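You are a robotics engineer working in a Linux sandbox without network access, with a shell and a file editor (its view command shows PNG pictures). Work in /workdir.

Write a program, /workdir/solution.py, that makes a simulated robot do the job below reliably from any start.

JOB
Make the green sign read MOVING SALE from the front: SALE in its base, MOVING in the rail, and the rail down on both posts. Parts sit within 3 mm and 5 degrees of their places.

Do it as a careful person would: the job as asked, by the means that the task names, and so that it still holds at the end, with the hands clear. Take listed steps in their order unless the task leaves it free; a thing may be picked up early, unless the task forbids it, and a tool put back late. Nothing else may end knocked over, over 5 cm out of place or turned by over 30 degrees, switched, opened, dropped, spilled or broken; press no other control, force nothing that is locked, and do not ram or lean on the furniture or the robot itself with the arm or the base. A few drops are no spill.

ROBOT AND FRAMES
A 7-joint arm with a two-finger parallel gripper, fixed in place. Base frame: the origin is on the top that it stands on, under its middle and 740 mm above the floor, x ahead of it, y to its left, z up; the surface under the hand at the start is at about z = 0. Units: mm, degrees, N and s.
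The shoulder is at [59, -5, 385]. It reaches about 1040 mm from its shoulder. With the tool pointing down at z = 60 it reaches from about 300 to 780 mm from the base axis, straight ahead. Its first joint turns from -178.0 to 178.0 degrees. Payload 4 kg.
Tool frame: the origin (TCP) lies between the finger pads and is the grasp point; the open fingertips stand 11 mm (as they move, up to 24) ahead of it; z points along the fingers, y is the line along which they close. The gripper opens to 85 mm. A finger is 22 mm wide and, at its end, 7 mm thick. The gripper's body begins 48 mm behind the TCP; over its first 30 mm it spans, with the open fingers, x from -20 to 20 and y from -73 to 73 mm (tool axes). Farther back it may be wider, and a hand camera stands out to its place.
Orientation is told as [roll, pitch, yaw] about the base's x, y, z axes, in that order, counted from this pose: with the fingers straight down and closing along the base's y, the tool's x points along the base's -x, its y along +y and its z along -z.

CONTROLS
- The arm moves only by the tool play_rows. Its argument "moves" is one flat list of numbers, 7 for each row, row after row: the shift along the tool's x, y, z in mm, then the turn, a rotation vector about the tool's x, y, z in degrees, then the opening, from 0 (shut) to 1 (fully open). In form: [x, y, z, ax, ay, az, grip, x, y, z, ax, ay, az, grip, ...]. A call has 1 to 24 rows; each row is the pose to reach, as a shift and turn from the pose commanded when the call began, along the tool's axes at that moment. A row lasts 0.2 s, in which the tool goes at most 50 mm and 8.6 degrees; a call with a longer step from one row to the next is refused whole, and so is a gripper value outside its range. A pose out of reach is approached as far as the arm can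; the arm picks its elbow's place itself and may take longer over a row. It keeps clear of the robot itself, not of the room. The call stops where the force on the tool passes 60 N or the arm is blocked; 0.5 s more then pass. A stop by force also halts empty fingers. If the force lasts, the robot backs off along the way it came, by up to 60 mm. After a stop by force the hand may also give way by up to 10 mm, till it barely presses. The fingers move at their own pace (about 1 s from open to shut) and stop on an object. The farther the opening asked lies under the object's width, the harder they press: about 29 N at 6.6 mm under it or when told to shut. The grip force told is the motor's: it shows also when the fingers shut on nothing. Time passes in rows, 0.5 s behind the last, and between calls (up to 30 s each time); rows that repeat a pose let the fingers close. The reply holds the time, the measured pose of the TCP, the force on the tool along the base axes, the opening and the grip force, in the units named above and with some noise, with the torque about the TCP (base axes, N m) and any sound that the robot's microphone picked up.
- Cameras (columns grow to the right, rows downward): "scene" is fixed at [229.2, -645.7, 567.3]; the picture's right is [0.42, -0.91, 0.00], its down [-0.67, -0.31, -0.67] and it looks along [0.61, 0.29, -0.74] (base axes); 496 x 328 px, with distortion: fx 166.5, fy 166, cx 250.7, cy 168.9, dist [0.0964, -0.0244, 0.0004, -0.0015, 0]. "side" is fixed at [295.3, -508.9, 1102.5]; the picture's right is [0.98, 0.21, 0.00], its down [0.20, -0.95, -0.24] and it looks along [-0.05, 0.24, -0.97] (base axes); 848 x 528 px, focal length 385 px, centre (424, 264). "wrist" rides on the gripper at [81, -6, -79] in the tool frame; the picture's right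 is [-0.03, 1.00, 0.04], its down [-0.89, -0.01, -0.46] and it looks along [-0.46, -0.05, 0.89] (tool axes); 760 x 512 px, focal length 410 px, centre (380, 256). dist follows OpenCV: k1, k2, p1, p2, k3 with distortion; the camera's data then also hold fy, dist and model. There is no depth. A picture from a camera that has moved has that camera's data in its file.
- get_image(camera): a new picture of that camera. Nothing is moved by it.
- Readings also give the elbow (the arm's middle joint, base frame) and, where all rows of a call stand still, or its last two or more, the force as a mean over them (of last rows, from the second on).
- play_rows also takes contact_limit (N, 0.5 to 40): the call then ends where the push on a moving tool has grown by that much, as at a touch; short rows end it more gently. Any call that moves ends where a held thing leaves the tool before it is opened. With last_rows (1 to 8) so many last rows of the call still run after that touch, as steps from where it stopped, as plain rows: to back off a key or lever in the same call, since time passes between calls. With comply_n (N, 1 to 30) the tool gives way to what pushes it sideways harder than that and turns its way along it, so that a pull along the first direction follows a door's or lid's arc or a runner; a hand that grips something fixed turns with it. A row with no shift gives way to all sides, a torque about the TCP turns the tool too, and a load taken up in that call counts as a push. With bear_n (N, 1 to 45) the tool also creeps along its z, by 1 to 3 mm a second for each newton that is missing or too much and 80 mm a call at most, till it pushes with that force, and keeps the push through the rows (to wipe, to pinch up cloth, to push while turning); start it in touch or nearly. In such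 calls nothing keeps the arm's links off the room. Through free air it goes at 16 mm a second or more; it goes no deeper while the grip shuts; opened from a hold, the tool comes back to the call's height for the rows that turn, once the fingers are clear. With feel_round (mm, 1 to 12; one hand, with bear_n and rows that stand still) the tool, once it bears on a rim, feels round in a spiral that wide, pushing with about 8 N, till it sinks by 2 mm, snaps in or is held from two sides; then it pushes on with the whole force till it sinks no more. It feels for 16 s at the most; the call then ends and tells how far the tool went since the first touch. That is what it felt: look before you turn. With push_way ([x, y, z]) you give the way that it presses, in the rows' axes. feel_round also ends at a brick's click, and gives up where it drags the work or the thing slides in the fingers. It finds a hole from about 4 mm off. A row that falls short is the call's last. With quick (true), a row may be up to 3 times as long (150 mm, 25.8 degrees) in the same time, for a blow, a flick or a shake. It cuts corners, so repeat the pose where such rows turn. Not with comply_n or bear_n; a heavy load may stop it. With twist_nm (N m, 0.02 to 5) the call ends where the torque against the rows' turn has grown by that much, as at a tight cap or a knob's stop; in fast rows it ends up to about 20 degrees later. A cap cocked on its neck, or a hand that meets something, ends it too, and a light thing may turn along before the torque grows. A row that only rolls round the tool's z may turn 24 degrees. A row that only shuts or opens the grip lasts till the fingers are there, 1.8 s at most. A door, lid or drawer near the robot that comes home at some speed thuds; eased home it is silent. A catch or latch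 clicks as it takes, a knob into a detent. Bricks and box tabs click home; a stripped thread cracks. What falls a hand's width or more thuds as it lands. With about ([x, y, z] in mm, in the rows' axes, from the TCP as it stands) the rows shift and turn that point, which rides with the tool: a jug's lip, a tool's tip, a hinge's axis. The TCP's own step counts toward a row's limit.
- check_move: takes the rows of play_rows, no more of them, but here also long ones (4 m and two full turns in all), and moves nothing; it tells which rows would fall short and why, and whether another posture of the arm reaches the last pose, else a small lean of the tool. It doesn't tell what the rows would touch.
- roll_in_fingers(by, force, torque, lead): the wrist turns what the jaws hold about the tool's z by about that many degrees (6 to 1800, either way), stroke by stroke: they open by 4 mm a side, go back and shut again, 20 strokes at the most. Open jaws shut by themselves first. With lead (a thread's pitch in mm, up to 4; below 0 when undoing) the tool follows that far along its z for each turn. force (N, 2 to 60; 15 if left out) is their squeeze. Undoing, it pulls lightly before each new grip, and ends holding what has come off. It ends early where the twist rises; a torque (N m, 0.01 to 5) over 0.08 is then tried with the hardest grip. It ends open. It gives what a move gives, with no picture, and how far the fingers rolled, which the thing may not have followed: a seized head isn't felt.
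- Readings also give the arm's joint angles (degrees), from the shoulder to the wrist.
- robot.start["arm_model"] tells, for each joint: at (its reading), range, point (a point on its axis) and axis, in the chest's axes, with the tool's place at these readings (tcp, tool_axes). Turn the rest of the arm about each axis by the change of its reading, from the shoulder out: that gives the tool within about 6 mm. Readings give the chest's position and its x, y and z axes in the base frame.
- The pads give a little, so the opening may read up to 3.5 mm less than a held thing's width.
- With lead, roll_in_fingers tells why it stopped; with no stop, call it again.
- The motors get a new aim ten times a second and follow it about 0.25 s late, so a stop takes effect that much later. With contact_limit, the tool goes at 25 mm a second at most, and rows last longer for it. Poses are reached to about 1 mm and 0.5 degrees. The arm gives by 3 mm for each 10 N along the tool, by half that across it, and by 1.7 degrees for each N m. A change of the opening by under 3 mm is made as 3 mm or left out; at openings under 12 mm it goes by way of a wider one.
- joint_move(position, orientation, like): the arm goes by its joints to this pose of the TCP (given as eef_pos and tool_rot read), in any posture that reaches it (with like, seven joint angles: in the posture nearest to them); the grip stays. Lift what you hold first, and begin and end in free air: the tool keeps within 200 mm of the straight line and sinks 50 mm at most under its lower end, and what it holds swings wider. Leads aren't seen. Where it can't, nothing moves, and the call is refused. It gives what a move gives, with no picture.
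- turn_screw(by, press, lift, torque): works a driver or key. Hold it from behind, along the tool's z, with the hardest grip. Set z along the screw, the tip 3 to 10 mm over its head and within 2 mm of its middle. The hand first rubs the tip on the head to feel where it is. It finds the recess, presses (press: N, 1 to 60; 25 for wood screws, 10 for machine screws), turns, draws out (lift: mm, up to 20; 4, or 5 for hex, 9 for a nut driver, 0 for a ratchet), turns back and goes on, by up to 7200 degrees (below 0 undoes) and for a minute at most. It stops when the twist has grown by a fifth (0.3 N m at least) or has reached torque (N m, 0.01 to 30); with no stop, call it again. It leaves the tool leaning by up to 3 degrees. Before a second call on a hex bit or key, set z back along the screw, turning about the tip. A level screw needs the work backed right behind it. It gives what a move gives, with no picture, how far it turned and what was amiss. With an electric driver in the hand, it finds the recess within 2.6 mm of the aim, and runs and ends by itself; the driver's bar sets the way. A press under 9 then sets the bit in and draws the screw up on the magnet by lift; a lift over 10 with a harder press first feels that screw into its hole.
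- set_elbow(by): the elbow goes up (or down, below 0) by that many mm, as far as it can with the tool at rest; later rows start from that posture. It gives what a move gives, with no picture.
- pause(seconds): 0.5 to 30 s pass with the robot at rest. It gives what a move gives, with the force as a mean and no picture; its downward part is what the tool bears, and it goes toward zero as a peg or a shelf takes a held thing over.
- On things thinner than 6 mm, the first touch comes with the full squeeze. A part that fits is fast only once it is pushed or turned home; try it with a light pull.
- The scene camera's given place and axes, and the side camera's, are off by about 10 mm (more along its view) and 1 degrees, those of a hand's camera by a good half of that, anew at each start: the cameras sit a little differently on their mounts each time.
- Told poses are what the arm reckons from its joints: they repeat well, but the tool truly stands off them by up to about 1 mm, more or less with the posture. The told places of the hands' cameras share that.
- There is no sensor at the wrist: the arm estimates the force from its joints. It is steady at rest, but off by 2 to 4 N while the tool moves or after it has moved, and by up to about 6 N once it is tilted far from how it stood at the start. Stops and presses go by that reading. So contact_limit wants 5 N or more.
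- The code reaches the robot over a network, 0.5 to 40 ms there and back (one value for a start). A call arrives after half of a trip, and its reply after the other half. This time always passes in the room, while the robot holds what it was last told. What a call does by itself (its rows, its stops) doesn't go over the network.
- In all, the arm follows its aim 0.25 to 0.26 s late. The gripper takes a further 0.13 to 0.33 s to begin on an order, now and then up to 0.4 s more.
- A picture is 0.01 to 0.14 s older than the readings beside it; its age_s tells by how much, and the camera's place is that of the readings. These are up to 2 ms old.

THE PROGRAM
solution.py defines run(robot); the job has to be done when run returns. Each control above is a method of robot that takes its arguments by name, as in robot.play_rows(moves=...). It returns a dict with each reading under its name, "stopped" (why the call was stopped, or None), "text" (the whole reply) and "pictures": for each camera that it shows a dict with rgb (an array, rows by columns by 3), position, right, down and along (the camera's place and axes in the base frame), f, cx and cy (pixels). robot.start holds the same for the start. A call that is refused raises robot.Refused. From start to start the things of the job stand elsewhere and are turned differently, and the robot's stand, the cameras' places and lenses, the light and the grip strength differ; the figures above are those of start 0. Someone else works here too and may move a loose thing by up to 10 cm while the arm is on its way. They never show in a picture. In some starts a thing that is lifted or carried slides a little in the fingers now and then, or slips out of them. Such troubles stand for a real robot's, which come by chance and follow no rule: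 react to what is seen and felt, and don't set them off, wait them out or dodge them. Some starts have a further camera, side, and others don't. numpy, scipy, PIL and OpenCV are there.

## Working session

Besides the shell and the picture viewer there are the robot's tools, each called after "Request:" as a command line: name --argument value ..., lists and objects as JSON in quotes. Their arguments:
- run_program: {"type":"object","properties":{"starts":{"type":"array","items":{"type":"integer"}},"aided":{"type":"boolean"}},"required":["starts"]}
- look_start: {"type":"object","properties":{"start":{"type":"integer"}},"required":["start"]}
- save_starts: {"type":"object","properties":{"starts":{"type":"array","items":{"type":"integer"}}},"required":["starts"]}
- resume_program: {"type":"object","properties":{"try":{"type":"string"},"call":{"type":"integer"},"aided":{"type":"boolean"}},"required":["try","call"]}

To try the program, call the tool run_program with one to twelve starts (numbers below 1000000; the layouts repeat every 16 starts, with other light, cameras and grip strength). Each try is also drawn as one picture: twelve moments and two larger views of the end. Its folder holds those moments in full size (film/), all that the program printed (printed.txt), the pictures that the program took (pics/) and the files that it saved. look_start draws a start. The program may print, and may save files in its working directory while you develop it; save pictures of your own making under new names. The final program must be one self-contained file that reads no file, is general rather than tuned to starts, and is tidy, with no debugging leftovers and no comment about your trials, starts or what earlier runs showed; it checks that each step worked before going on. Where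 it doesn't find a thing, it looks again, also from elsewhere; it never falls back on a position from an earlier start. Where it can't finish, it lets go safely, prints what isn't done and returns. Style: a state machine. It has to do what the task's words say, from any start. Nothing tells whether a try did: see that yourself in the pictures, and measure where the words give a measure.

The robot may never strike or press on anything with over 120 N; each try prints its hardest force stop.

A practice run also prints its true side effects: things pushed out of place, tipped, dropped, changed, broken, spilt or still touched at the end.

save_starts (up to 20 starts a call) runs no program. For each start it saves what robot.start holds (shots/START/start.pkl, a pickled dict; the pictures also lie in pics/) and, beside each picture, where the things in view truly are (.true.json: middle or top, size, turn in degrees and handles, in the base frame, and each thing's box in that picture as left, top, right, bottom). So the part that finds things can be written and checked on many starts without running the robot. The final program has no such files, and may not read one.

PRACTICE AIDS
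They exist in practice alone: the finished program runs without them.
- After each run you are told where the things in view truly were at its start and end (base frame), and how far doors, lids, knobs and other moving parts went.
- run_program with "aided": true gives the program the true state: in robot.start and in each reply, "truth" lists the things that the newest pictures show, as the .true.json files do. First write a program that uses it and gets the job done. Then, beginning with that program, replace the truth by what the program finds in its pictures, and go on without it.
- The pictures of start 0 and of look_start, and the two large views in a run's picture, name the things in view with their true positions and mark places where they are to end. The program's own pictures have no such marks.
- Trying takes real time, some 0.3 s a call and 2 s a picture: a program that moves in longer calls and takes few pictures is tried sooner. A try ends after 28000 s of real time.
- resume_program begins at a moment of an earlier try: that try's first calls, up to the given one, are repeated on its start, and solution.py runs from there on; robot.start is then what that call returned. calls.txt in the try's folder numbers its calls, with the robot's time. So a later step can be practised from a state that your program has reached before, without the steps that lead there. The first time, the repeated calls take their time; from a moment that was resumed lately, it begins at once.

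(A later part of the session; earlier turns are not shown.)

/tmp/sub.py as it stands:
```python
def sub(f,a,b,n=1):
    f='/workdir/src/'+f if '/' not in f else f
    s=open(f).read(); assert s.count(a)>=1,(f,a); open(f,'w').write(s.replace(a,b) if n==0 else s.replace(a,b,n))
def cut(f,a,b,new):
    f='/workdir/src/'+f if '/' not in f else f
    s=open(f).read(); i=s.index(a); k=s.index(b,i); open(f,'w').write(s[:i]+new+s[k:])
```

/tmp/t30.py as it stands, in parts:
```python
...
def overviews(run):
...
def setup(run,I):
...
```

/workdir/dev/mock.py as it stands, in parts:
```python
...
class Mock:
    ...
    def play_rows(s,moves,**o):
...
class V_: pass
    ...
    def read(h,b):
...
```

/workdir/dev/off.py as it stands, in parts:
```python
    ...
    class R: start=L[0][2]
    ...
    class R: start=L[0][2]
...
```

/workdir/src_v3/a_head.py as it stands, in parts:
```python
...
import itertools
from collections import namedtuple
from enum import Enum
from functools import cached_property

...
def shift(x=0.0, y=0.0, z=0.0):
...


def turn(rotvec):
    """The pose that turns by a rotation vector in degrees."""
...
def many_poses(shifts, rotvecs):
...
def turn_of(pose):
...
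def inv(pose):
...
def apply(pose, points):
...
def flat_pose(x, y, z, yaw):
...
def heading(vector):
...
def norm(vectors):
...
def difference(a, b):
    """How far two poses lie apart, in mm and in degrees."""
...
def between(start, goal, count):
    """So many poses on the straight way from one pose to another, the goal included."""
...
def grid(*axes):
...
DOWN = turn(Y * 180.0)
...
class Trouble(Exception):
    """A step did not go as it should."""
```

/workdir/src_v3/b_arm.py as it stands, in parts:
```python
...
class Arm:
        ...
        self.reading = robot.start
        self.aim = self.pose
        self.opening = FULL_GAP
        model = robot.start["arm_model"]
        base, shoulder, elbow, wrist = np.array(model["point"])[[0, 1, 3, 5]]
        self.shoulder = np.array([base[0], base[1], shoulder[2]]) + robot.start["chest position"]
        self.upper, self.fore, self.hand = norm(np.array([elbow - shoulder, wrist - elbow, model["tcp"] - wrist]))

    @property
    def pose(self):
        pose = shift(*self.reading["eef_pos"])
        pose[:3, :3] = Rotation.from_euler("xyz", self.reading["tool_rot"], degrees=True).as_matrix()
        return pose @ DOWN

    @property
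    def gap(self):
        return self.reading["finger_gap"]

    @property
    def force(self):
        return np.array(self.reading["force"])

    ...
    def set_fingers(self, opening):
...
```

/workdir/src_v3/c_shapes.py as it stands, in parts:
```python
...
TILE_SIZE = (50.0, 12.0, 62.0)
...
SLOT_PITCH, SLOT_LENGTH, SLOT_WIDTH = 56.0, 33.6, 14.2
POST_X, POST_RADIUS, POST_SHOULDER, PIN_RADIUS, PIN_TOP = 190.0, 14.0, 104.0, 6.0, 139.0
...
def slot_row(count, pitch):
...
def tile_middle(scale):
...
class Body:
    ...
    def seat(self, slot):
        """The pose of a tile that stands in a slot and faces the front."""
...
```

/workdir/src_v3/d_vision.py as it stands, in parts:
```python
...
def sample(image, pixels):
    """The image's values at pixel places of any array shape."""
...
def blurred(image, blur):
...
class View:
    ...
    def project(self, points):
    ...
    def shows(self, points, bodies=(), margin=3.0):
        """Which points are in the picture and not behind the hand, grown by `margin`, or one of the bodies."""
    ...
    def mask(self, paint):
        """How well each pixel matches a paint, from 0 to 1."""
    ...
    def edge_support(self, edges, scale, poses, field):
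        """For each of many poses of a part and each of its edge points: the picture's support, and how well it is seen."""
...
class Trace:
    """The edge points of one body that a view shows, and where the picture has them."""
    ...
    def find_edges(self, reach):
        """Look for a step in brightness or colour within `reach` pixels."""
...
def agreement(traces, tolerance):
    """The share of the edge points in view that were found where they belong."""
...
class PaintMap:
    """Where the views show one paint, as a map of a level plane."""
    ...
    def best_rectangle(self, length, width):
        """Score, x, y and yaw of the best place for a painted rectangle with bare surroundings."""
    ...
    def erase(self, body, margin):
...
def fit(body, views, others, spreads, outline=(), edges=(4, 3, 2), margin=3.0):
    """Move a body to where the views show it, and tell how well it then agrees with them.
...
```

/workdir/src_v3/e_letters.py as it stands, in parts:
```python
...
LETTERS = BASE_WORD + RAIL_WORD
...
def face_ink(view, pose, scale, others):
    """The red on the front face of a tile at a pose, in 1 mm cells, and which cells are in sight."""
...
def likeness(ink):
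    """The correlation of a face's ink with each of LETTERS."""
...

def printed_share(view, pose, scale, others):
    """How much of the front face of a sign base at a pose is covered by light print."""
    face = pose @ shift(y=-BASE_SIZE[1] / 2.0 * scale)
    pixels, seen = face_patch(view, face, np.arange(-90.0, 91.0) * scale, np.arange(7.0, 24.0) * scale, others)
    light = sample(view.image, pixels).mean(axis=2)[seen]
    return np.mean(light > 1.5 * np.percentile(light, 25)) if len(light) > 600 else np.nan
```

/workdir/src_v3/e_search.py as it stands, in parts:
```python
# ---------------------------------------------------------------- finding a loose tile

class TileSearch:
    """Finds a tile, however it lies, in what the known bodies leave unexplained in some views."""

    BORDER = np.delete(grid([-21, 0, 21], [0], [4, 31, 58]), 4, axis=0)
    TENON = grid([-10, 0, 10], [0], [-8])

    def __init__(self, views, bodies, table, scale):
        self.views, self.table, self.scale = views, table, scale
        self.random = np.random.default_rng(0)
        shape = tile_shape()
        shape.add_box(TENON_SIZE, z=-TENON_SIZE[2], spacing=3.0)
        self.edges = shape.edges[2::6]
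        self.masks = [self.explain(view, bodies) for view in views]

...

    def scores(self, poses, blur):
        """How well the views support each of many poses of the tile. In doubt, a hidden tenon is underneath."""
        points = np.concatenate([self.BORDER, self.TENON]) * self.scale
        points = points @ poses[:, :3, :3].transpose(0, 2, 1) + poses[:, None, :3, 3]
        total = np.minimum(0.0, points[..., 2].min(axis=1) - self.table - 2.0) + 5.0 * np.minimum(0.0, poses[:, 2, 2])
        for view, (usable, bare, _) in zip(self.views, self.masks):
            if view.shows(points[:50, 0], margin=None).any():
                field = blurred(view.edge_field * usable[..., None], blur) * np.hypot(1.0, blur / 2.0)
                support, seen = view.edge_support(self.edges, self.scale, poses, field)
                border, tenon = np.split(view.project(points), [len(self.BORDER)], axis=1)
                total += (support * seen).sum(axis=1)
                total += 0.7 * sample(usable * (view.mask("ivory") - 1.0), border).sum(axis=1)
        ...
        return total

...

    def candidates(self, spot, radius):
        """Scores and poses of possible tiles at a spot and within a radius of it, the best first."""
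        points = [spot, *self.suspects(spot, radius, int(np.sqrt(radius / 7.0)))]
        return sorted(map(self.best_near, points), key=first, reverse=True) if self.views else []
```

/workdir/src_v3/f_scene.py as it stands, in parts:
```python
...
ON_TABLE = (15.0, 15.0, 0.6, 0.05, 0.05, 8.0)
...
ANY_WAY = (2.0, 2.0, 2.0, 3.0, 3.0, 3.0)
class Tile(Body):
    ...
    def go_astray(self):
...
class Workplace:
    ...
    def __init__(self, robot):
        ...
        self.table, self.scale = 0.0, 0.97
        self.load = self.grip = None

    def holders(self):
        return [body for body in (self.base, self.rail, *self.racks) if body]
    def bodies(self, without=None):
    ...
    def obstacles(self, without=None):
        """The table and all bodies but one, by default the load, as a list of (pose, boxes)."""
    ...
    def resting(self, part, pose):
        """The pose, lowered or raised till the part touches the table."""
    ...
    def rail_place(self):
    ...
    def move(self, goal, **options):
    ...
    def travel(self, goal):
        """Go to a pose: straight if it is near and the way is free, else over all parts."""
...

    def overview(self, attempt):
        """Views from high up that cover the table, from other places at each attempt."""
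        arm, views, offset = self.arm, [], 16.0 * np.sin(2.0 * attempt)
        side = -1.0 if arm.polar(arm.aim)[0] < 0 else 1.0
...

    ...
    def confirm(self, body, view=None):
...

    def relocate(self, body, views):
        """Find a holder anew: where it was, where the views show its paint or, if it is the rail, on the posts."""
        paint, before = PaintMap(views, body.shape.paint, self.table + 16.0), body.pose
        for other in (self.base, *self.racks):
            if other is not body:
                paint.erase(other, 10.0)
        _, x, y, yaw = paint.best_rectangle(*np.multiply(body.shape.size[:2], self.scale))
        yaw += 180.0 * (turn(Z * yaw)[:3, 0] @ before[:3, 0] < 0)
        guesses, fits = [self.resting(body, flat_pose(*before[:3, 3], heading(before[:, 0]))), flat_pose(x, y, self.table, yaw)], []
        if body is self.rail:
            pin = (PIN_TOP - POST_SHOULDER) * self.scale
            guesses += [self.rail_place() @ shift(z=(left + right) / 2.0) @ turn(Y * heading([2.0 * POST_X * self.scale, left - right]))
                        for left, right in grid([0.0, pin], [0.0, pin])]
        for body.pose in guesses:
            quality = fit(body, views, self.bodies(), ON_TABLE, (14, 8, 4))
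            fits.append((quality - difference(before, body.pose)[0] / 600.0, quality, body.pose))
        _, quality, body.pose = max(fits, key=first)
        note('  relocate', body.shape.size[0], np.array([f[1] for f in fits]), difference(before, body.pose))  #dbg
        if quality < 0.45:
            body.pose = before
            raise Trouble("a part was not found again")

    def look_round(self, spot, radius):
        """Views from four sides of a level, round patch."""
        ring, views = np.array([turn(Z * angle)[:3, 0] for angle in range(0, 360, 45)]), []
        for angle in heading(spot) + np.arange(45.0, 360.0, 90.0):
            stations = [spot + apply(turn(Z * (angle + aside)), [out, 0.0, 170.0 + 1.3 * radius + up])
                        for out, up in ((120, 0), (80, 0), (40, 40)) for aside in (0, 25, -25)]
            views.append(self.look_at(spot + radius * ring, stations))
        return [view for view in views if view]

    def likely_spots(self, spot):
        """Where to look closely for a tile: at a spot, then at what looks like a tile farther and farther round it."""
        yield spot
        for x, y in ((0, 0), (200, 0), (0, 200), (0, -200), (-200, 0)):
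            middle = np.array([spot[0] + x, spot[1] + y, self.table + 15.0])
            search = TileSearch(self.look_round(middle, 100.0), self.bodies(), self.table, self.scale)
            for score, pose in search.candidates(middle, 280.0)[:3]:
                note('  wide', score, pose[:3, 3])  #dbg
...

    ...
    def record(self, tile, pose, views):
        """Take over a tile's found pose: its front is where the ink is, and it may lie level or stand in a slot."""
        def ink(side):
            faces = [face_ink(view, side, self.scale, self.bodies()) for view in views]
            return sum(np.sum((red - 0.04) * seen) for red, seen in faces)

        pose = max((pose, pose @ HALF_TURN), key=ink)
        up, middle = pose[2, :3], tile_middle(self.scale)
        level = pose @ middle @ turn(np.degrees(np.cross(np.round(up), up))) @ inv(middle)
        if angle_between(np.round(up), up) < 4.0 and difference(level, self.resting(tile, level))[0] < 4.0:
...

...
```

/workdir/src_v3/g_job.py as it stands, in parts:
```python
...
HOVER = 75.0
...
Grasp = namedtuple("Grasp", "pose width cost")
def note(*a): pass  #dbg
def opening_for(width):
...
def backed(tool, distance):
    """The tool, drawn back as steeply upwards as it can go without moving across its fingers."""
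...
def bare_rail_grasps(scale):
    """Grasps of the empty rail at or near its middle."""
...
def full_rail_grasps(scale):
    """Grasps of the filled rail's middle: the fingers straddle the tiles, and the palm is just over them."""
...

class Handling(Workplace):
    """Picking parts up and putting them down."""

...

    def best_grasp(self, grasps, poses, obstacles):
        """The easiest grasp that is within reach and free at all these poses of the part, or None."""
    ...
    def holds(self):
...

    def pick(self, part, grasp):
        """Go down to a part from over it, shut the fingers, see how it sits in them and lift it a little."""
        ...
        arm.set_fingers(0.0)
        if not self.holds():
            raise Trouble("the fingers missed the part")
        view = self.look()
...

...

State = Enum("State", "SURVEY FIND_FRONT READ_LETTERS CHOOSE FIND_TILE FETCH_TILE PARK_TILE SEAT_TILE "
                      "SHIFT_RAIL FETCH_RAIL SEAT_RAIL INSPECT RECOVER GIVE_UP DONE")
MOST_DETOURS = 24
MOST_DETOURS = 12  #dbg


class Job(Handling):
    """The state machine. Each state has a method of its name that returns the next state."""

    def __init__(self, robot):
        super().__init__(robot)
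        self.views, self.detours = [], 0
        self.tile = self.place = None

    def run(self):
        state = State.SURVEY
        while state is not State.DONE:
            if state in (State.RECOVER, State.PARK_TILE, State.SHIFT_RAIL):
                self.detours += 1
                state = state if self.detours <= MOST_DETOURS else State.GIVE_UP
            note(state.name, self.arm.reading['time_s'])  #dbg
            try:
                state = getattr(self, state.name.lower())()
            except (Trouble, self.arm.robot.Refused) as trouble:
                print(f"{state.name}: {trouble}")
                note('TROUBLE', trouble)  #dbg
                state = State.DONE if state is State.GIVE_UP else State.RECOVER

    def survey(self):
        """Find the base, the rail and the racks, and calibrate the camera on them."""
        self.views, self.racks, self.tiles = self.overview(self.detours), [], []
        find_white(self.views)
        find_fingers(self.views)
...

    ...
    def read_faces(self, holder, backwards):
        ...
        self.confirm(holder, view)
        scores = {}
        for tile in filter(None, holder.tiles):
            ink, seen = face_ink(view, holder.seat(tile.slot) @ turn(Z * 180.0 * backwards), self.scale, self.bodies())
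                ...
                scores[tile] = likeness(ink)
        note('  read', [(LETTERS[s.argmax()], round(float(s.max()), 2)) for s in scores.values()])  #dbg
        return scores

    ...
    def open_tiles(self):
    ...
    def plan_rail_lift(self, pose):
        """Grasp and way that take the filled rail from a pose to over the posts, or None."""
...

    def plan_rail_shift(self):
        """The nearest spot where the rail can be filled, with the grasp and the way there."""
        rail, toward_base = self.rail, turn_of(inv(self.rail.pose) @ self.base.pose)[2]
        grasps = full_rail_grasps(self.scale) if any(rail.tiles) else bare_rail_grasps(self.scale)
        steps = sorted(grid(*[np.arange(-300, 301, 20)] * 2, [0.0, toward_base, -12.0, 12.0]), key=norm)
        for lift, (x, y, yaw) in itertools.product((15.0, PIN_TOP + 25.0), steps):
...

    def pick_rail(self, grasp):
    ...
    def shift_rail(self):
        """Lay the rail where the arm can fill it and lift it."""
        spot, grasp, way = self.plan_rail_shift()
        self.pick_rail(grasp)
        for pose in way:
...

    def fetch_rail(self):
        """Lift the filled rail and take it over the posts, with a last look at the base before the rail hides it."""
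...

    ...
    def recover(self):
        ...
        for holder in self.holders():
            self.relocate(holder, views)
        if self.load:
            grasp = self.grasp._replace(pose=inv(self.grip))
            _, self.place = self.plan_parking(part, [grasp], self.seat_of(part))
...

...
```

```bash
cd /workdir && python3 - <<'E'
exec(open('/tmp/sub.py').read())
# letters
sub('e_letters.py','def printed_share(','''def read_face(view, pose, scale, others):
    """The likeness to LETTERS of the front face of a tile at a pose; all zero if no letter shows there."""
    ink, seen = face_ink(view, pose, scale, others)
    legible = seen.mean() > 0.8 and ink.mean() > 0.04 and likeness(ink).max() > 0.7
    return likeness(ink) if legible else np.zeros(len(LETTERS))


def printed_share(''')
cut('g_job.py','        scores = {}\n        for tile in filter(None, holder.tiles):',"        note('  read'",'''        scores = {tile: read_face(view, holder.seat(tile.slot) @ turn(Z * 180.0 * backwards), self.scale, self.bodies())
                  for tile in filter(None, holder.tiles)}
''')
sub('g_job.py',"for s in scores.values()])  #dbg\n        return scores","for s in scores.values()])  #dbg\n        return {tile: score for tile, score in scores.items() if score.any()}")
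# search
f='e_search.py'
sub(f,'finding a loose tile','finding a fallen part')
sub(f,'class TileSearch:\n    """Finds a tile, however it lies, in','class Search:\n    """Finds a tile or the rail in')
cut(f,'    def scores(self, poses, blur):','    def candidates(','''    def support(self, edges, poses, blur):
        """How well the views show a part's edges, for each of many poses of it."""
        total = np.zeros(len(poses))
        for view, (usable, _, _) in self.facing(poses):
            field = blurred(view.edge_field * usable[..., None], blur) * np.hypot(1.0, blur / 2.0)
            support, seen = view.edge_support(edges, self.scale, poses, field)
            total += (support * seen).sum(axis=1)
        return total

    def facing(self, poses):
        """The views, with their masks, that look towards these poses."""
        return [(view, masks) for view, masks in zip(self.views, self.masks) if view.shows(poses[:50, :3, 3], margin=None).any()]

    def tile_scores(self, middles, blur):
        """How well edges and paint agree with a tile at each of many poses. In doubt, a hidden tenon is underneath."""
        poses = middles @ inv(tile_middle(self.scale))
        points = np.concatenate([self.BORDER, self.TENON]) * self.scale
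        points = points @ poses[:, :3, :3].transpose(0, 2, 1) + poses[:, None, :3, 3]
        total = np.minimum(0.0, points[..., 2].min(axis=1) - self.table - 2.0) + 5.0 * np.minimum(0.0, poses[:, 2, 2])
        for view, (usable, bare, _) in self.facing(poses):
            border, tenon = np.split(view.project(points), [len(self.BORDER)], axis=1)
            total += 0.7 * sample(usable * (view.mask("ivory") - 1.0), border).sum(axis=1)
            total += 0.7 * sample(bare * (view.mask("wood") - 0.4), tenon).sum(axis=1)
        return total + self.support(self.tile_edges, poses, blur)

    def breed(self, poses, scores, lookalikes, turn_step):
        """The best score and pose after rounds in which the best poses are varied, a little and to their lookalikes."""
        for blur, keep in ((4.0, 800), (4.0, 400), (4.0, 200), (2.5, 200), (2.5, 100), (1.5, 60), (1.5, 20), (1.0, 10)):
            best = poses[np.argsort(-scores(poses, blur))[:keep]]
            best = np.concatenate([best] + [best[:keep // 5] @ lookalike for lookalike in lookalikes])
            steps = self.random.normal(size=(2, 8 * len(best), 3)) * blur
            poses = np.concatenate([best, np.repeat(best, 8, axis=0) @ many_poses(0.6 * steps[0], turn_step * steps[1])])
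        return max(zip(scores(poses, 1.0), poses), key=first)

    def tile_near(self, point):
        """Score and pose of the best supported tile round a point, however it lies."""
        turns = Rotation.from_quat(self.random.normal(size=(40000, 4))).as_rotvec(degrees=True)
        middles = many_poses(self.random.normal(point, 11.0, turns.shape), turns)
        score, middle = self.breed(middles, self.tile_scores, [DOWN, turn(Y * 90.0)], 1.8)
        return score, middle @ inv(tile_middle(self.scale))

    def rail_near(self, rail):
        """The best supported pose of the rail near its last one; it is about upright, and may lie on other things."""
        steps = self.random.normal([0.0, 0.0, 15.0, 0.0, 0.0, 0.0], [40.0, 40.0, 12.0, 1.0, 2.0, 5.0], (30000, 6))
        poses, edges = rail.pose @ many_poses(steps[:, :3], steps[:, 3:]), rail.edges()[::8]
        lookalikes = [shift(x * self.scale) for x in (-SLOT_PITCH, SLOT_PITCH)]
        return self.breed(poses, partial(self.support, edges), lookalikes, np.array([0.6, 0.2, 0.2]))[1]

''')
sub(f,'self.edges = shape.edges[2::6]','self.tile_edges = shape.edges[2::6]')
sub(f,'def candidates(','def tiles_round(')
sub(f,'self.best_near','self.tile_near')
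sub('a_head.py','import cached_property','import cached_property, partial')
sub('a_head.py','import namedtuple','import Counter, namedtuple')
f='f_scene.py'
sub(f,'TileSearch','Search',0); sub(f,'.candidates(','.tiles_round(',0)
cut(f,'    def relocate(','    def look_round(','''    def relocate(self, body, views):
        """Find a holder anew: where it was, where the views show its paint or, if it is the rail, on other things."""
        paint, before = PaintMap(views, body.shape.paint, self.table + 16.0), body.pose
        for other in (self.base, *self.racks):
            if other is not body:
                paint.erase(other, 10.0)
        _, x, y, yaw = paint.best_rectangle(*np.multiply(body.shape.size[:2], self.scale))
        yaw += 180.0 * (turn(Z * yaw)[:3, 0] @ before[:3, 0] < 0)
        guesses = [(flat_pose(*before[:2, 3], self.table, heading(before[:, 0])), ON_TABLE),
                   (flat_pose(x, y, self.table, yaw), ON_TABLE)]
        if body is self.rail:
            search, pin = Search(views, self.bodies(body), self.table, self.scale), (PIN_TOP - POST_SHOULDER) * self.scale
            guesses.append((search.rail_near(body), ANY_WAY))
            for left, right in grid([0.0, pin], [0.0, pin]):
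                askew = shift(z=(left + right) / 2.0) @ turn(Y * heading([2.0 * POST_X * self.scale, left - right]))
                guesses.append((self.rail_place() @ askew, ON_TABLE))
        fits = []
        for body.pose, spreads in guesses:
            quality = fit(body, views, self.bodies(), spreads, (14, 8, 4) if spreads is ON_TABLE else ())
            doubt = difference(before, body.pose)[0] / 600.0 + 0.05 * (spreads is ANY_WAY)
            fits.append((quality - doubt, quality, body.pose))
        _, quality, body.pose = max(fits, key=first)
        note('  relocate', body.shape.size[0], np.array([f[1] for f in fits]), difference(before, body.pose))  #dbg
        if quality < 0.45:
            body.pose = before
            raise Trouble("a part was not found again")

    def count_tiles(self, views):
        """Any tile that the views should show in its slot, and do not, has to be looked for."""
        for tile in self.tiles:
            traces = [Trace(view, tile, self.bodies(), False).find_edges(3) for view in views]
            in_sight = sum(len(trace.pixels) for trace in traces) > 60
            if not tile.holder or (in_sight and agreement(traces, 1.3) < 0.58):
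                note('  astray', tile.letter, bool(tile.holder), agreement(traces, 1.3))  #dbg
                tile.go_astray()

''')
sub(f,'''        """Take over a tile's found pose: its front is where the ink is, and it may lie level or stand in a slot."""''','''        """Take over a tile's found pose: its front is where the ink is, and it may lie level or stand in a slot.

        If it bears another letter, the tile that was looked for stays astray, and is next sought where that one was.
        """''')
sub(f,'''        up, middle = pose[2, :3], tile_middle(self.scale)
''','''        scores = np.max([read_face(view, pose, self.scale, self.bodies()) for view in views], axis=0)
        note('  letter', tile.letter, LETTERS[scores.argmax()], scores.max(), scores[self.tiles.index(tile)])  #dbg
        if scores.max() > max(0.8, scores[self.tiles.index(tile)] + 0.08):
            sought, tile = tile, self.tiles[scores.argmax()]
            tile.go_astray()
            sought.pose = tile.pose
        up, middle = pose[2, :3], tile_middle(self.scale)
''')
sub(f,'''    def overview(self, attempt):
        """Views from high up that cover the table, from other places at each attempt."""
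        arm, views, offset = self.arm, [], 16.0 * np.sin(2.0 * attempt)''','''    def overview(self):
        """Views from high up that cover the table, from other places each time."""
        arm, views, offset = self.arm, [], 16.0 * np.sin(2.0 * next(self.overviews))''')
sub(f,"        self.load = self.grip = None\n","        self.load = self.grip = None\n        self.overviews = itertools.count()\n")
f='g_job.py'
sub(f,'self.overview(self.detours)','self.overview()',0)
cut(f,'State = Enum(','    def survey(','''State = Enum("State", "SURVEY FIND_FRONT READ_LETTERS CHOOSE FIND_TILE FETCH_TILE PARK_TILE SEAT_TILE "
                      "SHIFT_RAIL FREE_RAIL FETCH_RAIL SEAT_RAIL INSPECT RECOVER GIVE_UP DONE")

# The seconds that may be spent on one letter, or on the rail.
PATIENCE = 2000.0
PATIENCE = 1100.0  #dbg


class Job(Handling):
    """The state machine. Each state has a method of its name that returns the next state."""

    def __init__(self, robot):
        super().__init__(robot)
        self.views = []
        self.tile = self.place = None

    def run(self):
        state, spent = State.SURVEY, Counter()
        while state is not State.DONE:
            stage, began = len(self.open_tiles()), self.arm.time
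            if spent[stage] > PATIENCE:
                state = State.GIVE_UP
            note(state.name, began)  #dbg
            try:
                state = getattr(self, state.name.lower())()
            except (Trouble, self.arm.robot.Refused) as trouble:
                print(f"{state.name}: {trouble}")
                note('TROUBLE', trouble)  #dbg
                state = State.DONE if state is State.GIVE_UP else State.RECOVER
            spent[stage] += max(10.0, self.arm.time - began)

''')
sub('b_arm.py','''    @property
    def gap(self):''','''    @property
    def time(self):
        return self.reading["time_s"]

    @property
    def gap(self):''')
sub(f,'''    def plan_rail_shift(self):''','''    def plan_rail_shift(self, grasps):''')
sub(f,'''        grasps = full_rail_grasps(self.scale) if any(rail.tiles) else bare_rail_grasps(self.scale)
        steps''','''        steps''')
sub(f,'''        spot, grasp, way = self.plan_rail_shift()
''','''        grasps = full_rail_grasps(self.scale) if any(self.rail.tiles) else bare_rail_grasps(self.scale)
        if not self.best_grasp(grasps, [self.rail.pose], self.obstacles(self.rail)):
            return State.FREE_RAIL
        spot, grasp, way = self.plan_rail_shift(grasps)
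''')
sub(f,'''    def fetch_rail(self):''','''    def free_rail(self):
        """Steer a rail that is too near the base to be gripped away from it, with the fingers loosely round two tiles."""
        arm, rail = self.arm, self.rail
        aside = (inv(self.base.pose) @ rail.pose)[1, 3]
        away = shift(*self.base.pose[:3, 1] * (np.copysign(105.0, aside) - aside))
        grasp = self.best_grasp(guiding_grasps(self.scale), [rail.pose, away @ rail.pose], self.obstacles(rail))
        if not (grasp and all(rail.tiles[2:4]) and abs(aside) < 100.0):
            raise Trouble("the rail cannot be gripped")
        self.travel(backed(rail.pose @ grasp.pose, HOVER))
        self.confirm(rail)
        self.reach_round(rail, grasp)
        arm.set_fingers(grasp.width + 4.0)
        self.move(away @ arm.aim, step=5.0, contact_limit=12.0)
        rail.pose = self.resting(rail, away @ rail.pose)
        return State.RECOVER

    def fetch_rail(self):''')
sub(f,'''class Handling(''','''def guiding_grasps(scale):
    """Places of the fingers deep round the two middle tiles of the filled rail."""
    return [Grasp(shift(z=24.0) @ grasp.pose, TILE_SIZE[1] * scale, 0.0) for grasp in full_rail_grasps(scale)]


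class Handling(''')
cut(f,'    def pick(self, part, grasp):','        if not self.holds():\n            raise Trouble("the fingers missed','''    def reach_round(self, part, grasp):
        """Go down to a part from over it, till the open fingers are round it."""
        self.arm.set_fingers(opening_for(grasp.width))
        self.move(backed(part.pose @ grasp.pose, 38.0))
        self.move(part.pose @ grasp.pose, step=5.0, contact_limit=9.0)

    def pick(self, part, grasp):
        """Shut the fingers on a part, see how it sits in them and lift it a little."""
        arm, self.grasp, self.origin = self.arm, grasp, part.pose
        self.reach_round(part, grasp)
        arm.set_fingers(0.0)
''')
sub(f,'''            self.relocate(holder, views)
''','''            self.relocate(holder, views)
        self.count_tiles(views)
''')
E
cat > /tmp/t31.py <<'E'
exec(open('/tmp/t30.py').read().split('def one')[0])
def one(run):
    out=[]
    globals()['note']=lambda *a:out.append(' '.join(str(x) for x in a)[:70]) if a[0] in('  relocate','  astray','SHIFT') else 0
    for I in overviews(run)[-1:]:
      for k in range(2):
        j,V,T=setup(run,I); out.append('\n'+run[-11:])
        tr=next(t for t in T if t['name']=='sign rail'); R=np.random.default_rng(k)
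        if not j.open_tiles(): j.rail.pose=flat_pose(*(tr['centre'][:2]+R.normal(0,30,2)),j.table,heading(j.base.pose[:,0])+R.normal(0,2))
        t=time.time()
        try: j.relocate(j.rail,V)
        except Trouble as e: out.append('FAIL'); continue
        out.append('err %.1f t %.0f'%(norm(apply(j.rail.pose,[0,0,11*j.scale])-tr['centre']),time.time()-t))
        j.count_tiles(V)
        if k: out+=['lift',bool(j.plan_rail_lift(j.rail.pose)),'guide',bool(j.best_grasp(guiding_grasps(j.scale),[j.rail.pose],j.obstacles(j.rail))),(inv(j.base.pose)@j.rail.pose)[:3,3]]
    print(*out,end='',flush=True)
if __name__=='__main__':
    from multiprocessing import Pool
    with Pool(2) as p: p.map(one,sys.argv[1:],chunksize=1)
E
time python3 /tmp/t31.py runs/020_* runs/019_start4[26]
```

```text
020_start35   relocate 420.0 [0.39 0.   0.73 0.49 0.25 0.21 0.25] (np.float64(29.2 err 0.8 t 17 
020_start35   relocate 420.0 [0.28 0.   0.73 0.49 0.25 0.21 0.25] (np.float64(39.0 err 0.8 t 17 lift False guide False [-55.63 -35.76  28.83]
020_start36   relocate 420.0 [0.22 0.22 0.38 0.2  0.18 0.22 0.16] (np.float64(5.40 FAIL 
020_start36   relocate 420.0 [0.25 0.22 0.38 0.2  0.18 0.22 0.16] (np.float64(24.3 FAIL
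020_start38   relocate 420.0 [0.43 0.43 0.67 0.22 0.28 0.27 0.24] (np.float64(58.1 err 55.6 t 15   astray M True 0.2507936507936508 
020_start38   relocate 420.0 [0.41 0.43 0.75 0.22 0.28 0.27 0.24] (np.float64(28.2 err 0.9 t 14   astray G True 0.42748091603053434 lift False guide True [-67.4  -97.71  10.42]
020_start39   relocate 420.0 [0.77 0.77 0.77 0.29 0.19 0.17 0.21] (np.float64(5.73 err 1.3 t 16 
020_start39   relocate 420.0 [0.53 0.77 0.77 0.29 0.19 0.17 0.21] (np.float64(27.8 err 1.3 t 15 lift True guide True [ -11.96 -110.73    0.26]
020_start40   relocate 420.0 [0.8  0.8  0.8  0.32 0.27 0.26 0.28] (np.float64(6.47 err 1.3 t 14 
020_start40   relocate 420.0 [0.6  0.8  0.8  0.32 0.27 0.26 0.28] (np.float64(25.5 err 1.3 t 15 lift False guide True [-22.67 -84.98   0.49]
020_start41   relocate 420.0 [0.88 0.88 0.88 0.28 0.17 0.24 0.16] (np.float64(0.68 err 0.5 t 13   astray V False 0.3983739837398374 
020_start41   relocate 420.0 [0.88 0.88 0.88 0.28 0.17 0.24 0.16] (np.float64(0.68 err 0.5 t 13   astray V False 0.3983739837398374 lift True guide True [-196.02 -146.06    0.11]
020_start43   relocate 420.0 [0.79 0.79 0.79 0.22 0.19 0.16 0.3 ] (np.float64(6.26 err 1.2 t 15 
020_start43   relocate 420.0 [0.59 0.79 0.79 0.22 0.19 0.16 0.3 ] (np.float64(26.8 err 1.2 t 14 lift True guide True [ -90.32 -184.62    0.78]
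020_start44   relocate 420.0 [0.74 0.74 0.74 0.34 0.18 0.22 0.24] (np.float64(4.65 err 1.9 t 16 
020_start44   relocate 420.0 [0.74 0.74 0.74 0.34 0.18 0.22 0.24] (np.float64(27.7 err 1.9 t 15 lift True guide True [   1.56 -155.16    0.18]
020_start48   relocate 420.0 [0.73 0.73 0.71 0.19 0.16 0.19 0.22] (np.float64(5.12 err 0.4 t 14 
020_start48   relocate 420.0 [0.35 0.73 0.72 0.19 0.16 0.19 0.22] (np.float64(26.7 err 0.4 t 13 lift False guide True [ 27.53 -76.14   0.33]
020_start50   relocate 420.0 [0.82 0.82 0.82 0.22 0.19 0.2  0.21] (np.float64(6.37 err 1.5 t 14 
020_start50   relocate 420.0 [0.57 0.82 0.82 0.22 0.19 0.2  0.21] (np.float64(26.1 err 1.5 t 13 lift True guide True [ -22.76 -146.58   -0.45]
019_start42   relocate 420.0 [0.86 0.86 0.86 0.28 0.2  0.08 0.09] (np.float64(0.28 err 0.9 t 11   astray I False 0.6055555555555555 
019_start42   relocate 420.0 [0.86 0.86 0.86 0.28 0.2  0.08 0.09] (np.float64(0.28 err 0.9 t 16   astray I False 0.6055555555555555 lift True guide True [   8.29 -189.46   -0.12]
019_start46   relocate 420.0 [1.   1.   1.   0.2  0.24 0.22 0.26] (np.float64(1.11 err 0.6 t 12   astray M False 0.3302325581395349 
019_start46   relocate 420.0 [1.   1.   1.   0.2  0.24 0.22 0.26] (np.float64(1.11 err 0.6 t 12   astray M False 0.3302325581395349 lift True guide True [-169.55 -140.08   -0.99]
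real	3m4.625s
user	5m57.631s
sys	0m5.320s
```

```bash
cd /workdir && python3 - <<'E'
exec(open('/tmp/sub.py').read())
f='f_scene.py'
cut(f,'    def relocate(','        paint, before = PaintMap(views, body.shape.paint','''    def raised_rail_poses(self, views):
        """Where the rail may lie on other things: by the views, give or take a slot, or on the posts, even askew."""
        found = Search(views, self.bodies(self.rail), self.table, self.scale).rail_near(self.rail)
        pin, span = (PIN_TOP - POST_SHOULDER) * self.scale, 2.0 * POST_X * self.scale
        return ([found @ shift(x) for x in slot_row(3, SLOT_PITCH * self.scale)]
                + [self.rail_place() @ shift(z=(left + right) / 2.0) @ turn(Y * heading([span, left - right]))
                   for left, right in grid([0.0, pin], [0.0, pin])])

    def relocate(self, body, views):
        """Find a holder anew: where it was, where the views show its paint or, if it is the rail, on other things."""
''')
cut(f,'            search, pin = Search(','        fits = []\n        for body.pose, spreads','''            guesses += [(pose, ANY_WAY) for pose in self.raised_rail_poses(views)]
''')
sub(f,"doubt = difference(before, body.pose)[0] / 600.0 + 0.05 * (spreads is ANY_WAY)","doubt = difference(before, body.pose)[0] / 600.0 if body in self.racks else 0.05 * (spreads is ANY_WAY)")
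f='g_job.py'
sub(f,"    return [Grasp(shift(z=24.0) @ grasp.pose, TILE_SIZE[1] * scale, 0.0) for grasp in full_rail_grasps(scale)]","""    return [Grasp(shift(0.0, y, 24.0) @ grasp.pose, TILE_SIZE[1] * scale, 0.0)
            for grasp in full_rail_grasps(scale) for y in (0.0, -3.0, 3.0)]""")
E
cat > dev/raildrop.py <<'E'

import random
_fetch0=Job.fetch_rail
def _fetch_rail(self):
    Job.fetch_rail=_fetch0
    grasp,(lifted,over)=self.plan_rail_lift(self.rail.pose)
    self.pick_rail(grasp)
    arm=self.arm
    self.move(lifted,step=30.0)
    way=between(lifted,over,int(difference(over,lifted)[0]/20)+1)+[over]*4
    aside=random.uniform(60,135)
    k=int(np.argmin([abs(abs((inv(over)@w)[1,3])-aside) for w in way]))
    note('DROP',k,aside)
    rows=[[*(inv(arm.aim)@w)[:3,3],*turn_of(inv(arm.aim)@w),0.0 if i<k else 0.55] for i,w in enumerate(way[:k+3])]
    arm.reading=arm.robot.play_rows(moves=np.ravel(rows).tolist()); arm.aim=arm.pose
    arm.set_fingers(0.0)
    raise Trouble('test drop')
Job.fetch_rail=_fetch_rail
PATIENCE=700
E
./build.sh dev/raildrop.py
```

```text
1830 solution.py
```

Request:
run_program --starts '[52,53,54,55,56,57,59,44]' --aided true

```text
start 52: the program ran to its end; ended at 1600 s after 706 calls; force stops 0; side effects: none; picture: runs/021_start52/film.png
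truly, at the start (base frame, mm): sign rail middle [326.0, -59.0, 6.0], turned -45.0 degrees; letter tile middle [770.0, -141.0, 40.0], turned 155.0 degrees; letter tile middle [323.0, 312.0, 40.0], turned 147.0 degrees; letter tile middle [143.0, 250.0, 40.0], turned 180.0 degrees; letter tile middle [573.0, -267.0, 40.0], turned 119.0 degrees; letter tile middle [377.0, 278.0, 40.0], turned 147.0 degrees; letter tile middle [207.0, 249.0, 40.0], turned 180.0 degrees; letter tile middle [543.0, -211.0, 40.0], turned 119.0 degrees; letter tile middle [829.0, -163.0, 40.0], turned 160.0 degrees; letter tile middle [710.0, -118.0, 40.0], turned 160.0 degrees; letter tile middle [270.0, 346.0, 40.0], turned 147.0 degrees; tile rack middle [323.0, 312.0, 6.0], turned -33.0 degrees; sign base middle [408.0, 46.0, 62.0], turned -45.0 degrees
truly, at the end (base frame, mm): sign rail middle [368.0, -86.0, 12.0], turned -51.0 degrees; letter tile middle [350.0, 103.0, 48.0], turned -45.0 degrees; letter tile middle [389.0, 66.0, 48.0], turned -45.0 degrees; letter tile middle [427.0, 28.0, 48.0], turned -44.0 degrees; letter tile middle [465.0, -10.0, 48.0], turned -45.0 degrees; letter tile middle [248.0, -20.0, 1.0], turned -48.0 degrees; letter tile middle [277.0, -72.0, 1.0], turned -47.0 degrees; letter tile middle [315.0, -109.0, 1.0], turned -44.0 degrees; letter tile middle [344.0, -152.0, 1.0], turned -44.0 degrees; letter tile middle [382.0, -190.0, 1.0], turned -43.0 degrees; letter tile middle [405.0, -249.0, 1.0], turned -35.0 degrees; sign base middle [408.0, 46.0, 62.0], turned -45.0 degrees; tile rack middle [559.0, -239.0, 6.0], turned -62.0 degrees
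FETCH_RAIL: test drop
RECOVER: a part was not found again
RECOVER: a part was not found again
FETCH_TILE: the letter M is out of reach
RECOVER: a part was not found again
FETCH_TILE: the arm did not arrive (stopped in row 5: the force on the tool changed by as much as was asked; the commanded pose now lies on the row's line, as far along as the tool got)
Not done: letter M, letter O, letter V, letter I, letter N, letter G, the rail on the posts
real 1761 s cpu 311 s

start 53: the program ran to its end; ended at 586 s after 355 calls; force stops 0; side effects: none; picture: runs/021_start53/film.png
truly, at the start (base frame, mm): sign rail middle [380.0, 240.0, 8.0], turned 60.0 degrees; letter tile middle [313.0, -268.0, 43.0], turned 71.0 degrees; letter tile middle [731.0, 278.0, 43.0], turned 86.0 degrees; letter tile middle [630.0, 387.0, 43.0], turned 90.0 degrees; letter tile middle [221.0, -188.0, 43.0], turned 48.0 degrees; letter tile middle [726.0, 213.0, 43.0], turned 86.0 degrees; letter tile middle [629.0, 322.0, 43.0], turned 90.0 degrees; letter tile middle [264.0, -140.0, 43.0], turned -136.0 degrees; letter tile middle [292.0, -329.0, 43.0], turned 71.0 degrees; letter tile middle [335.0, -206.0, 43.0], turned -109.0 degrees; letter tile middle [735.0, 343.0, 43.0], turned 86.0 degrees; tile rack middle [630.0, 355.0, 8.0], turned -90.0 degrees; sign base middle [461.0, 37.0, 65.0], turned -129.0 degrees; tile rack middle [731.0, 278.0, 8.0], turned -94.0 degrees
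truly, at the end (base frame, mm): sign rail middle [462.0, 38.0, 110.0], turned 51.0 degrees; letter tile middle [514.0, 102.0, 51.0], turned -129.0 degrees; letter tile middle [479.0, 59.0, 51.0], turned -129.0 degrees; letter tile middle [444.0, 16.0, 51.0], turned -129.0 degrees; letter tile middle [409.0, -27.0, 51.0], turned -129.0 degrees; letter tile middle [549.0, 145.0, 146.0], turned -129.0 degrees; letter tile middle [514.0, 102.0, 146.0], turned -129.0 degrees; letter tile middle [479.0, 59.0, 146.0], turned -129.0 degrees; letter tile middle [444.0, 16.0, 146.0], turned -129.0 degrees; letter tile middle [409.0, -27.0, 146.0], turned -131.0 degrees; letter tile middle [375.0, -69.0, 146.0], turned -130.0 degrees; sign base middle [461.0, 37.0, 65.0], turned -129.0 degrees; tile rack middle [243.0, -164.0, 8.0], turned -132.0 degrees; tile rack middle [313.0, -268.0, 8.0], turned -109.0 degrees
FETCH_RAIL: test drop
The sign reads MOVING SALE.
real 667 s cpu 33 s

start 54: the program ran to its end; ended at 1121 s after 592 calls; force stops 0; side effects: none; picture: runs/021_start54/film.png
truly, at the start (base frame, mm): sign rail middle [301.0, 48.0, 5.0], turned -136.0 degrees; letter tile middle [184.0, -402.0, 41.0], turned 3.0 degrees; letter tile middle [702.0, 42.0, 41.0], turned 23.0 degrees; letter tile middle [614.0, 254.0, 41.0], turned 41.0 degrees; letter tile middle [98.0, -253.0, 41.0], turned 76.0 degrees; letter tile middle [641.0, 16.0, 41.0], turned 23.0 degrees; letter tile middle [564.0, 211.0, 41.0], turned 41.0 degrees; letter tile middle [113.0, -189.0, 41.0], turned 76.0 degrees; letter tile middle [119.0, -405.0, 41.0], turned 3.0 degrees; letter tile middle [250.0, -399.0, 41.0], turned 4.0 degrees; letter tile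 middle [762.0, 68.0, 41.0], turned 23.0 degrees; tile rack middle [184.0, -402.0, 5.0], turned -177.0 degrees; sign base middle [402.0, -58.0, 63.0], turned -135.0 degrees; tile rack middle [105.0, -221.0, 5.0], turned -104.0 degrees
truly, at the end (base frame, mm): sign rail middle [380.0, 68.0, 16.0], turned -136.0 degrees; letter tile middle [462.0, 1.0, 49.0], turned -135.0 degrees; letter tile middle [423.0, -39.0, 49.0], turned -135.0 degrees; letter tile middle [383.0, -78.0, 49.0], turned -135.0 degrees; letter tile middle [344.0, -118.0, 49.0], turned -135.0 degrees; letter tile middle [478.0, 164.0, 60.0], turned -136.0 degrees; letter tile middle [438.0, 125.0, 57.0], turned -136.0 degrees; letter tile middle [398.0, 86.0, 54.0], turned -136.0 degrees; letter tile middle [358.0, 47.0, 51.0], turned -136.0 degrees; letter tile middle [318.0, 9.0, 48.0], turned -136.0 degrees; letter tile middle [279.0, -30.0, 45.0], turned -136.0 degrees; sign base middle [402.0, -58.0, 63.0], turned -135.0 degrees; tile rack middle [589.0, 232.0, 5.0], turned -139.0 degrees
FETCH_RAIL: test drop
FREE_RAIL: the rail cannot be gripped
FREE_RAIL: the rail cannot be gripped
FREE_RAIL: the rail cannot be gripped
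FREE_RAIL: the rail cannot be gripped
FREE_RAIL: the rail cannot be gripped
Not done: the rail on the posts
real 1232 s cpu 156 s

start 55: the program ran to its end; ended at 1956 s after 844 calls; force stops 1, the hardest at 70 N; side effects: none; picture: runs/021_start55/film.png
truly, at the start (base frame, mm): sign rail middle [324.0, 163.0, 9.0], turned -136.0 degrees; letter tile middle [429.0, -189.0, 45.0], turned 57.0 degrees; letter tile middle [708.0, 300.0, 45.0], turned 43.0 degrees; letter tile middle [557.0, 419.0, 45.0], turned 78.0 degrees; letter tile middle [232.0, -208.0, 45.0], turned 56.0 degrees; letter tile middle [660.0, 255.0, 45.0], turned 43.0 degrees; letter tile middle [544.0, 354.0, 45.0], turned 78.0 degrees; letter tile middle [269.0, -154.0, 45.0], turned 53.0 degrees; letter tile middle [393.0, -244.0, 45.0], turned 57.0 degrees; letter tile middle [464.0, -133.0, 45.0], turned 57.0 degrees; letter tile middle [755.0, 346.0, 45.0], turned 43.0 degrees; sign base middle [441.0, 75.0, 67.0], turned -129.0 degrees; tile rack middle [429.0, -189.0, 9.0], turned -123.0 degrees
truly, at the end (base frame, mm): sign rail middle [375.0, 144.0, 18.0], turned -132.0 degrees; letter tile middle [494.0, 140.0, 53.0], turned -129.0 degrees; letter tile middle [459.0, 97.0, 53.0], turned -129.0 degrees; letter tile middle [424.0, 53.0, 53.0], turned -129.0 degrees; letter tile middle [389.0, 10.0, 53.0], turned -129.0 degrees; letter tile middle [493.0, 225.0, 33.0], turned -132.0 degrees; letter tile middle [456.0, 184.0, 31.0], turned -132.0 degrees; letter tile middle [419.0, 143.0, 31.0], turned -132.0 degrees; letter tile middle [382.0, 101.0, 30.0], turned -132.0 degrees; letter tile middle [345.0, 58.0, 29.0], turned -133.0 degrees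; letter tile middle [308.0, 16.0, 29.0], turned -133.0 degrees
FETCH_RAIL: test drop
FIND_TILE: the arm did not arrive (the force on the tool passed its limit at 70 N (the readings are from after the stop); the commanded pose is now the measured one)
RECOVER: a part was not found again
RECOVER: a part was not found again
RECOVER: a part was not found again
RECOVER: a part was not found again
RECOVER: a part was not found again
RECOVER: a part was not found again
RECOVER: a part was not found again
RECOVER: a part was not found again
RECOVER: a part was not found again
RECOVER: a part was not found again
RECOVER: a part was not found again
Not done: letter A, letter M, letter O, letter V, letter I, letter N, letter G, the rail on the posts
real 2138 s cpu 461 s

start 56: the program ran to its end; ended at 1871 s after 781 calls; force stops 0; side effects: none; picture: runs/021_start56/film.png
truly, at the start (base frame, mm): sign rail middle [383.0, 175.0, 8.0], turned -130.0 degrees; letter tile middle [400.0, -203.0, 42.0], turned 65.0 degrees; letter tile middle [704.0, 292.0, 42.0], turned 34.0 degrees; letter tile middle [642.0, 413.0, 42.0], turned 35.0 degrees; letter tile middle [209.0, -190.0, 42.0], turned 48.0 degrees; letter tile middle [652.0, 256.0, 42.0], turned 34.0 degrees; letter tile middle [590.0, 377.0, 42.0], turned 35.0 degrees; letter tile middle [252.0, -142.0, 42.0], turned 45.0 degrees; letter tile middle [373.0, -261.0, 42.0], turned 67.0 degrees; letter tile middle [427.0, -146.0, 42.0], turned 69.0 degrees; letter tile middle [757.0, 328.0, 42.0], turned 34.0 degrees; tile rack middle [616.0, 395.0, 8.0], turned -145.0 degrees; sign base middle [453.0, 67.0, 64.0], turned -134.0 degrees; tile rack middle [704.0, 292.0, 8.0], turned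 -146.0 degrees
truly, at the end (base frame, mm): sign rail middle [453.0, 67.0, 108.0], turned -134.0 degrees; letter tile middle [510.0, 125.0, 50.0], turned -134.0 degrees; letter tile middle [472.0, 87.0, 50.0], turned -135.0 degrees; letter tile middle [434.0, 48.0, 50.0], turned -134.0 degrees; letter tile middle [397.0, 9.0, 50.0], turned -134.0 degrees; letter tile middle [546.0, 164.0, 142.0], turned -134.0 degrees; letter tile middle [509.0, 125.0, 142.0], turned -134.0 degrees; letter tile middle [472.0, 87.0, 142.0], turned -134.0 degrees; letter tile middle [434.0, 48.0, 142.0], turned -134.0 degrees; letter tile middle [397.0, 9.0, 142.0], turned -134.0 degrees; letter tile middle [28.0, -341.0, 21.0], turned -122.0 degrees
FETCH_RAIL: test drop
INSPECT: the letter G was not found
Not done: letter G
real 2020 s cpu 406 s

start 57: the program ran to its end; ended at 873 s after 479 calls; force stops 0; side effects: none; picture: runs/021_start57/film.png
truly, at the start (base frame, mm): sign rail middle [306.0, 99.0, 7.0], turned 52.0 degrees; letter tile middle [114.0, -426.0, 41.0], turned 47.0 degrees; letter tile middle [599.0, 84.0, 41.0], turned 53.0 degrees; letter tile middle [577.0, 205.0, 41.0], turned 50.0 degrees; letter tile middle [-3.0, -258.0, 41.0], turned 47.0 degrees; letter tile middle [561.0, 34.0, 41.0], turned 53.0 degrees; letter tile middle [537.0, 157.0, 41.0], turned 50.0 degrees; letter tile middle [40.0, -212.0, 41.0], turned 47.0 degrees; letter tile middle [71.0, -473.0, 41.0], turned 47.0 degrees; letter tile middle [157.0, -380.0, 41.0], turned 47.0 degrees; letter tile middle [638.0, 134.0, 41.0], turned 49.0 degrees; tile rack middle [557.0, 181.0, 7.0], turned -130.0 degrees; tile rack middle [599.0, 84.0, 7.0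], turned -127.0 degrees; sign base middle [332.0, -111.0, 63.0], turned -133.0 degrees
truly, at the end (base frame, mm): sign rail middle [369.0, 87.0, 7.0], turned 52.0 degrees; letter tile middle [386.0, -53.0, 49.0], turned -133.0 degrees; letter tile middle [350.0, -92.0, 49.0], turned -133.0 degrees; letter tile middle [314.0, -132.0, 49.0], turned -133.0 degrees; letter tile middle [277.0, -171.0, 49.0], turned -133.0 degrees; letter tile middle [452.0, 192.0, 41.0], turned -128.0 degrees; letter tile middle [419.0, 149.0, 41.0], turned -128.0 degrees; letter tile middle [386.0, 108.0, 41.0], turned -128.0 degrees; letter tile middle [352.0, 65.0, 41.0], turned -128.0 degrees; letter tile middle [319.0, 24.0, 41.0], turned -128.0 degrees; letter tile middle [286.0, -18.0, 41.0], turned -128.0 degrees; tile rack middle [557.0, 181.0, 7.0], turned -130.0 degrees; sign base middle [332.0, -111.0, 63.0], turned -133.0 degrees; tile rack middle [599.0, 84.0, 7.0], turned -127.0 degrees
FETCH_RAIL: test drop
FREE_RAIL: the rail cannot be gripped
FREE_RAIL: the rail cannot be gripped
FREE_RAIL: the rail cannot be gripped
FREE_RAIL: the rail cannot be gripped
FREE_RAIL: the rail cannot be gripped
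FREE_RAIL: the rail cannot be gripped
Not done: the rail on the posts
real 990 s cpu 113 s

start 59: the program ran to its end; ended at 1294 s after 699 calls; force stops 0; side effects: none; picture: runs/021_start59/film.png
truly, at the start (base frame, mm): sign rail middle [89.0, 339.0, 9.0], turned -91.0 degrees; letter tile middle [434.0, -66.0, 45.0], turned 75.0 degrees; letter tile middle [475.0, 604.0, 45.0], turned 77.0 degrees; letter tile middle [264.0, 709.0, 45.0], turned 120.0 degrees; letter tile middle [322.0, -53.0, 45.0], turned 83.0 degrees; letter tile middle [460.0, 540.0, 45.0], turned 77.0 degrees; letter tile middle [292.0, 650.0, 45.0], turned 116.0 degrees; letter tile middle [331.0, 13.0, 45.0], turned -101.0 degrees; letter tile middle [417.0, -129.0, 45.0], turned 75.0 degrees; letter tile middle [452.0, -3.0, 45.0], turned 75.0 degrees; letter tile middle [490.0, 668.0, 45.0], turned 77.0 degrees; sign base middle [313.0, 302.0, 68.0], turned -91.0 degrees; tile rack middle [278.0, 679.0, 9.0], turned -64.0 degrees; tile rack middle [475.0, 604.0, 9.0], turned -103.0 degrees
truly, at the end (base frame, mm): sign rail middle [218.0, 334.0, 15.0], turned -89.0 degrees; letter tile middle [314.0, 386.0, 53.0], turned -91.0 degrees; letter tile middle [313.0, 330.0, 53.0], turned -91.0 degrees; letter tile middle [312.0, 275.0, 53.0], turned -91.0 degrees; letter tile middle [311.0, 219.0, 53.0], turned -91.0 degrees; letter tile middle [175.0, 474.0, 10.0], turned -91.0 degrees; letter tile middle [174.0, 418.0, 10.0], turned -91.0 degrees; letter tile middle [172.0, 364.0, 10.0], turned -94.0 degrees; letter tile middle [163.0, 310.0, 4.0], turned -98.0 degrees; letter tile middle [144.0, 254.0, 4.0], turned -99.0 degrees; letter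 tile middle [165.0, 196.0, 4.0], turned -93.0 degrees
SEAT_TILE: the arm did not arrive (stopped in row 3: the held thing left the tool; the commanded pose is now the measured one)
FETCH_RAIL: test drop
FETCH_TILE: the arm did not arrive (stopped in row 8: the force on the tool changed by as much as was asked; the commanded pose now lies on the row's line, as far along as the tool got)
RECOVER: a part was not found again
RECOVER: a part was not found again
RECOVER: a part was not found again
RECOVER: a part was not found again
RECOVER: a part was not found again
RECOVER: a part was not found again
RECOVER: a part was not found again
RECOVER: a part was not found again
RECOVER: a part was not found again
RECOVER: a part was not found again
RECOVER: a part was not found again
Not done: letter M, letter O, letter V, letter I, letter G, the rail on the posts
real 1465 s cpu 229 s

start 44: the program ran to its end; ended at 595 s after 345 calls; force stops 0; side effects: none; picture: runs/021_start44/film.png
truly, at the start (base frame, mm): sign rail middle [376.0, -98.0, 3.0], turned -48.0 degrees; letter tile middle [807.0, -212.0, 37.0], turned 130.0 degrees; letter tile middle [339.0, 303.0, 37.0], turned 131.0 degrees; letter tile middle [196.0, 258.0, 37.0], turned 146.0 degrees; letter tile middle [695.0, -303.0, 37.0], turned 160.0 degrees; letter tile middle [380.0, 256.0, 37.0], turned 131.0 degrees; letter tile middle [247.0, 224.0, 37.0], turned 146.0 degrees; letter tile middle [637.0, -282.0, 37.0], turned 160.0 degrees; letter tile middle [847.0, -259.0, 37.0], turned 130.0 degrees; letter tile middle [767.0, -165.0, 37.0], turned 130.0 degrees; letter tile middle [299.0, 349.0, 37.0], turned 131.0 degrees; sign base middle [485.0, 9.0, 58.0],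 turned -42.0 degrees; tile rack middle [666.0, -292.0, 3.0], turned -20.0 degrees
truly, at the end (base frame, mm): sign rail middle [486.0, 9.0, 100.0], turned -41.0 degrees; letter tile middle [427.0, 61.0, 44.0], turned -42.0 degrees; letter tile middle [466.0, 26.0, 44.0], turned -42.0 degrees; letter tile middle [506.0, -8.0, 44.0], turned -42.0 degrees; letter tile middle [545.0, -43.0, 44.0], turned -42.0 degrees; letter tile middle [387.0, 96.0, 134.0], turned -41.0 degrees; letter tile middle [427.0, 61.0, 134.0], turned -41.0 degrees; letter tile middle [466.0, 27.0, 134.0], turned -42.0 degrees; letter tile middle [506.0, -8.0, 134.0], turned -42.0 degrees; letter tile middle [545.0, -43.0, 134.0], turned -41.0 degrees; letter tile middle [585.0, -78.0, 134.0], turned -41.0 degrees; sign base middle [486.0, 9.0, 58.0], turned -42.0 degrees; tile rack middle [339.0, 303.0, 3.0], turned -49.0 degrees
FETCH_RAIL: test drop
The sign reads MOVING SALE.
real 675 s cpu 32 s
```

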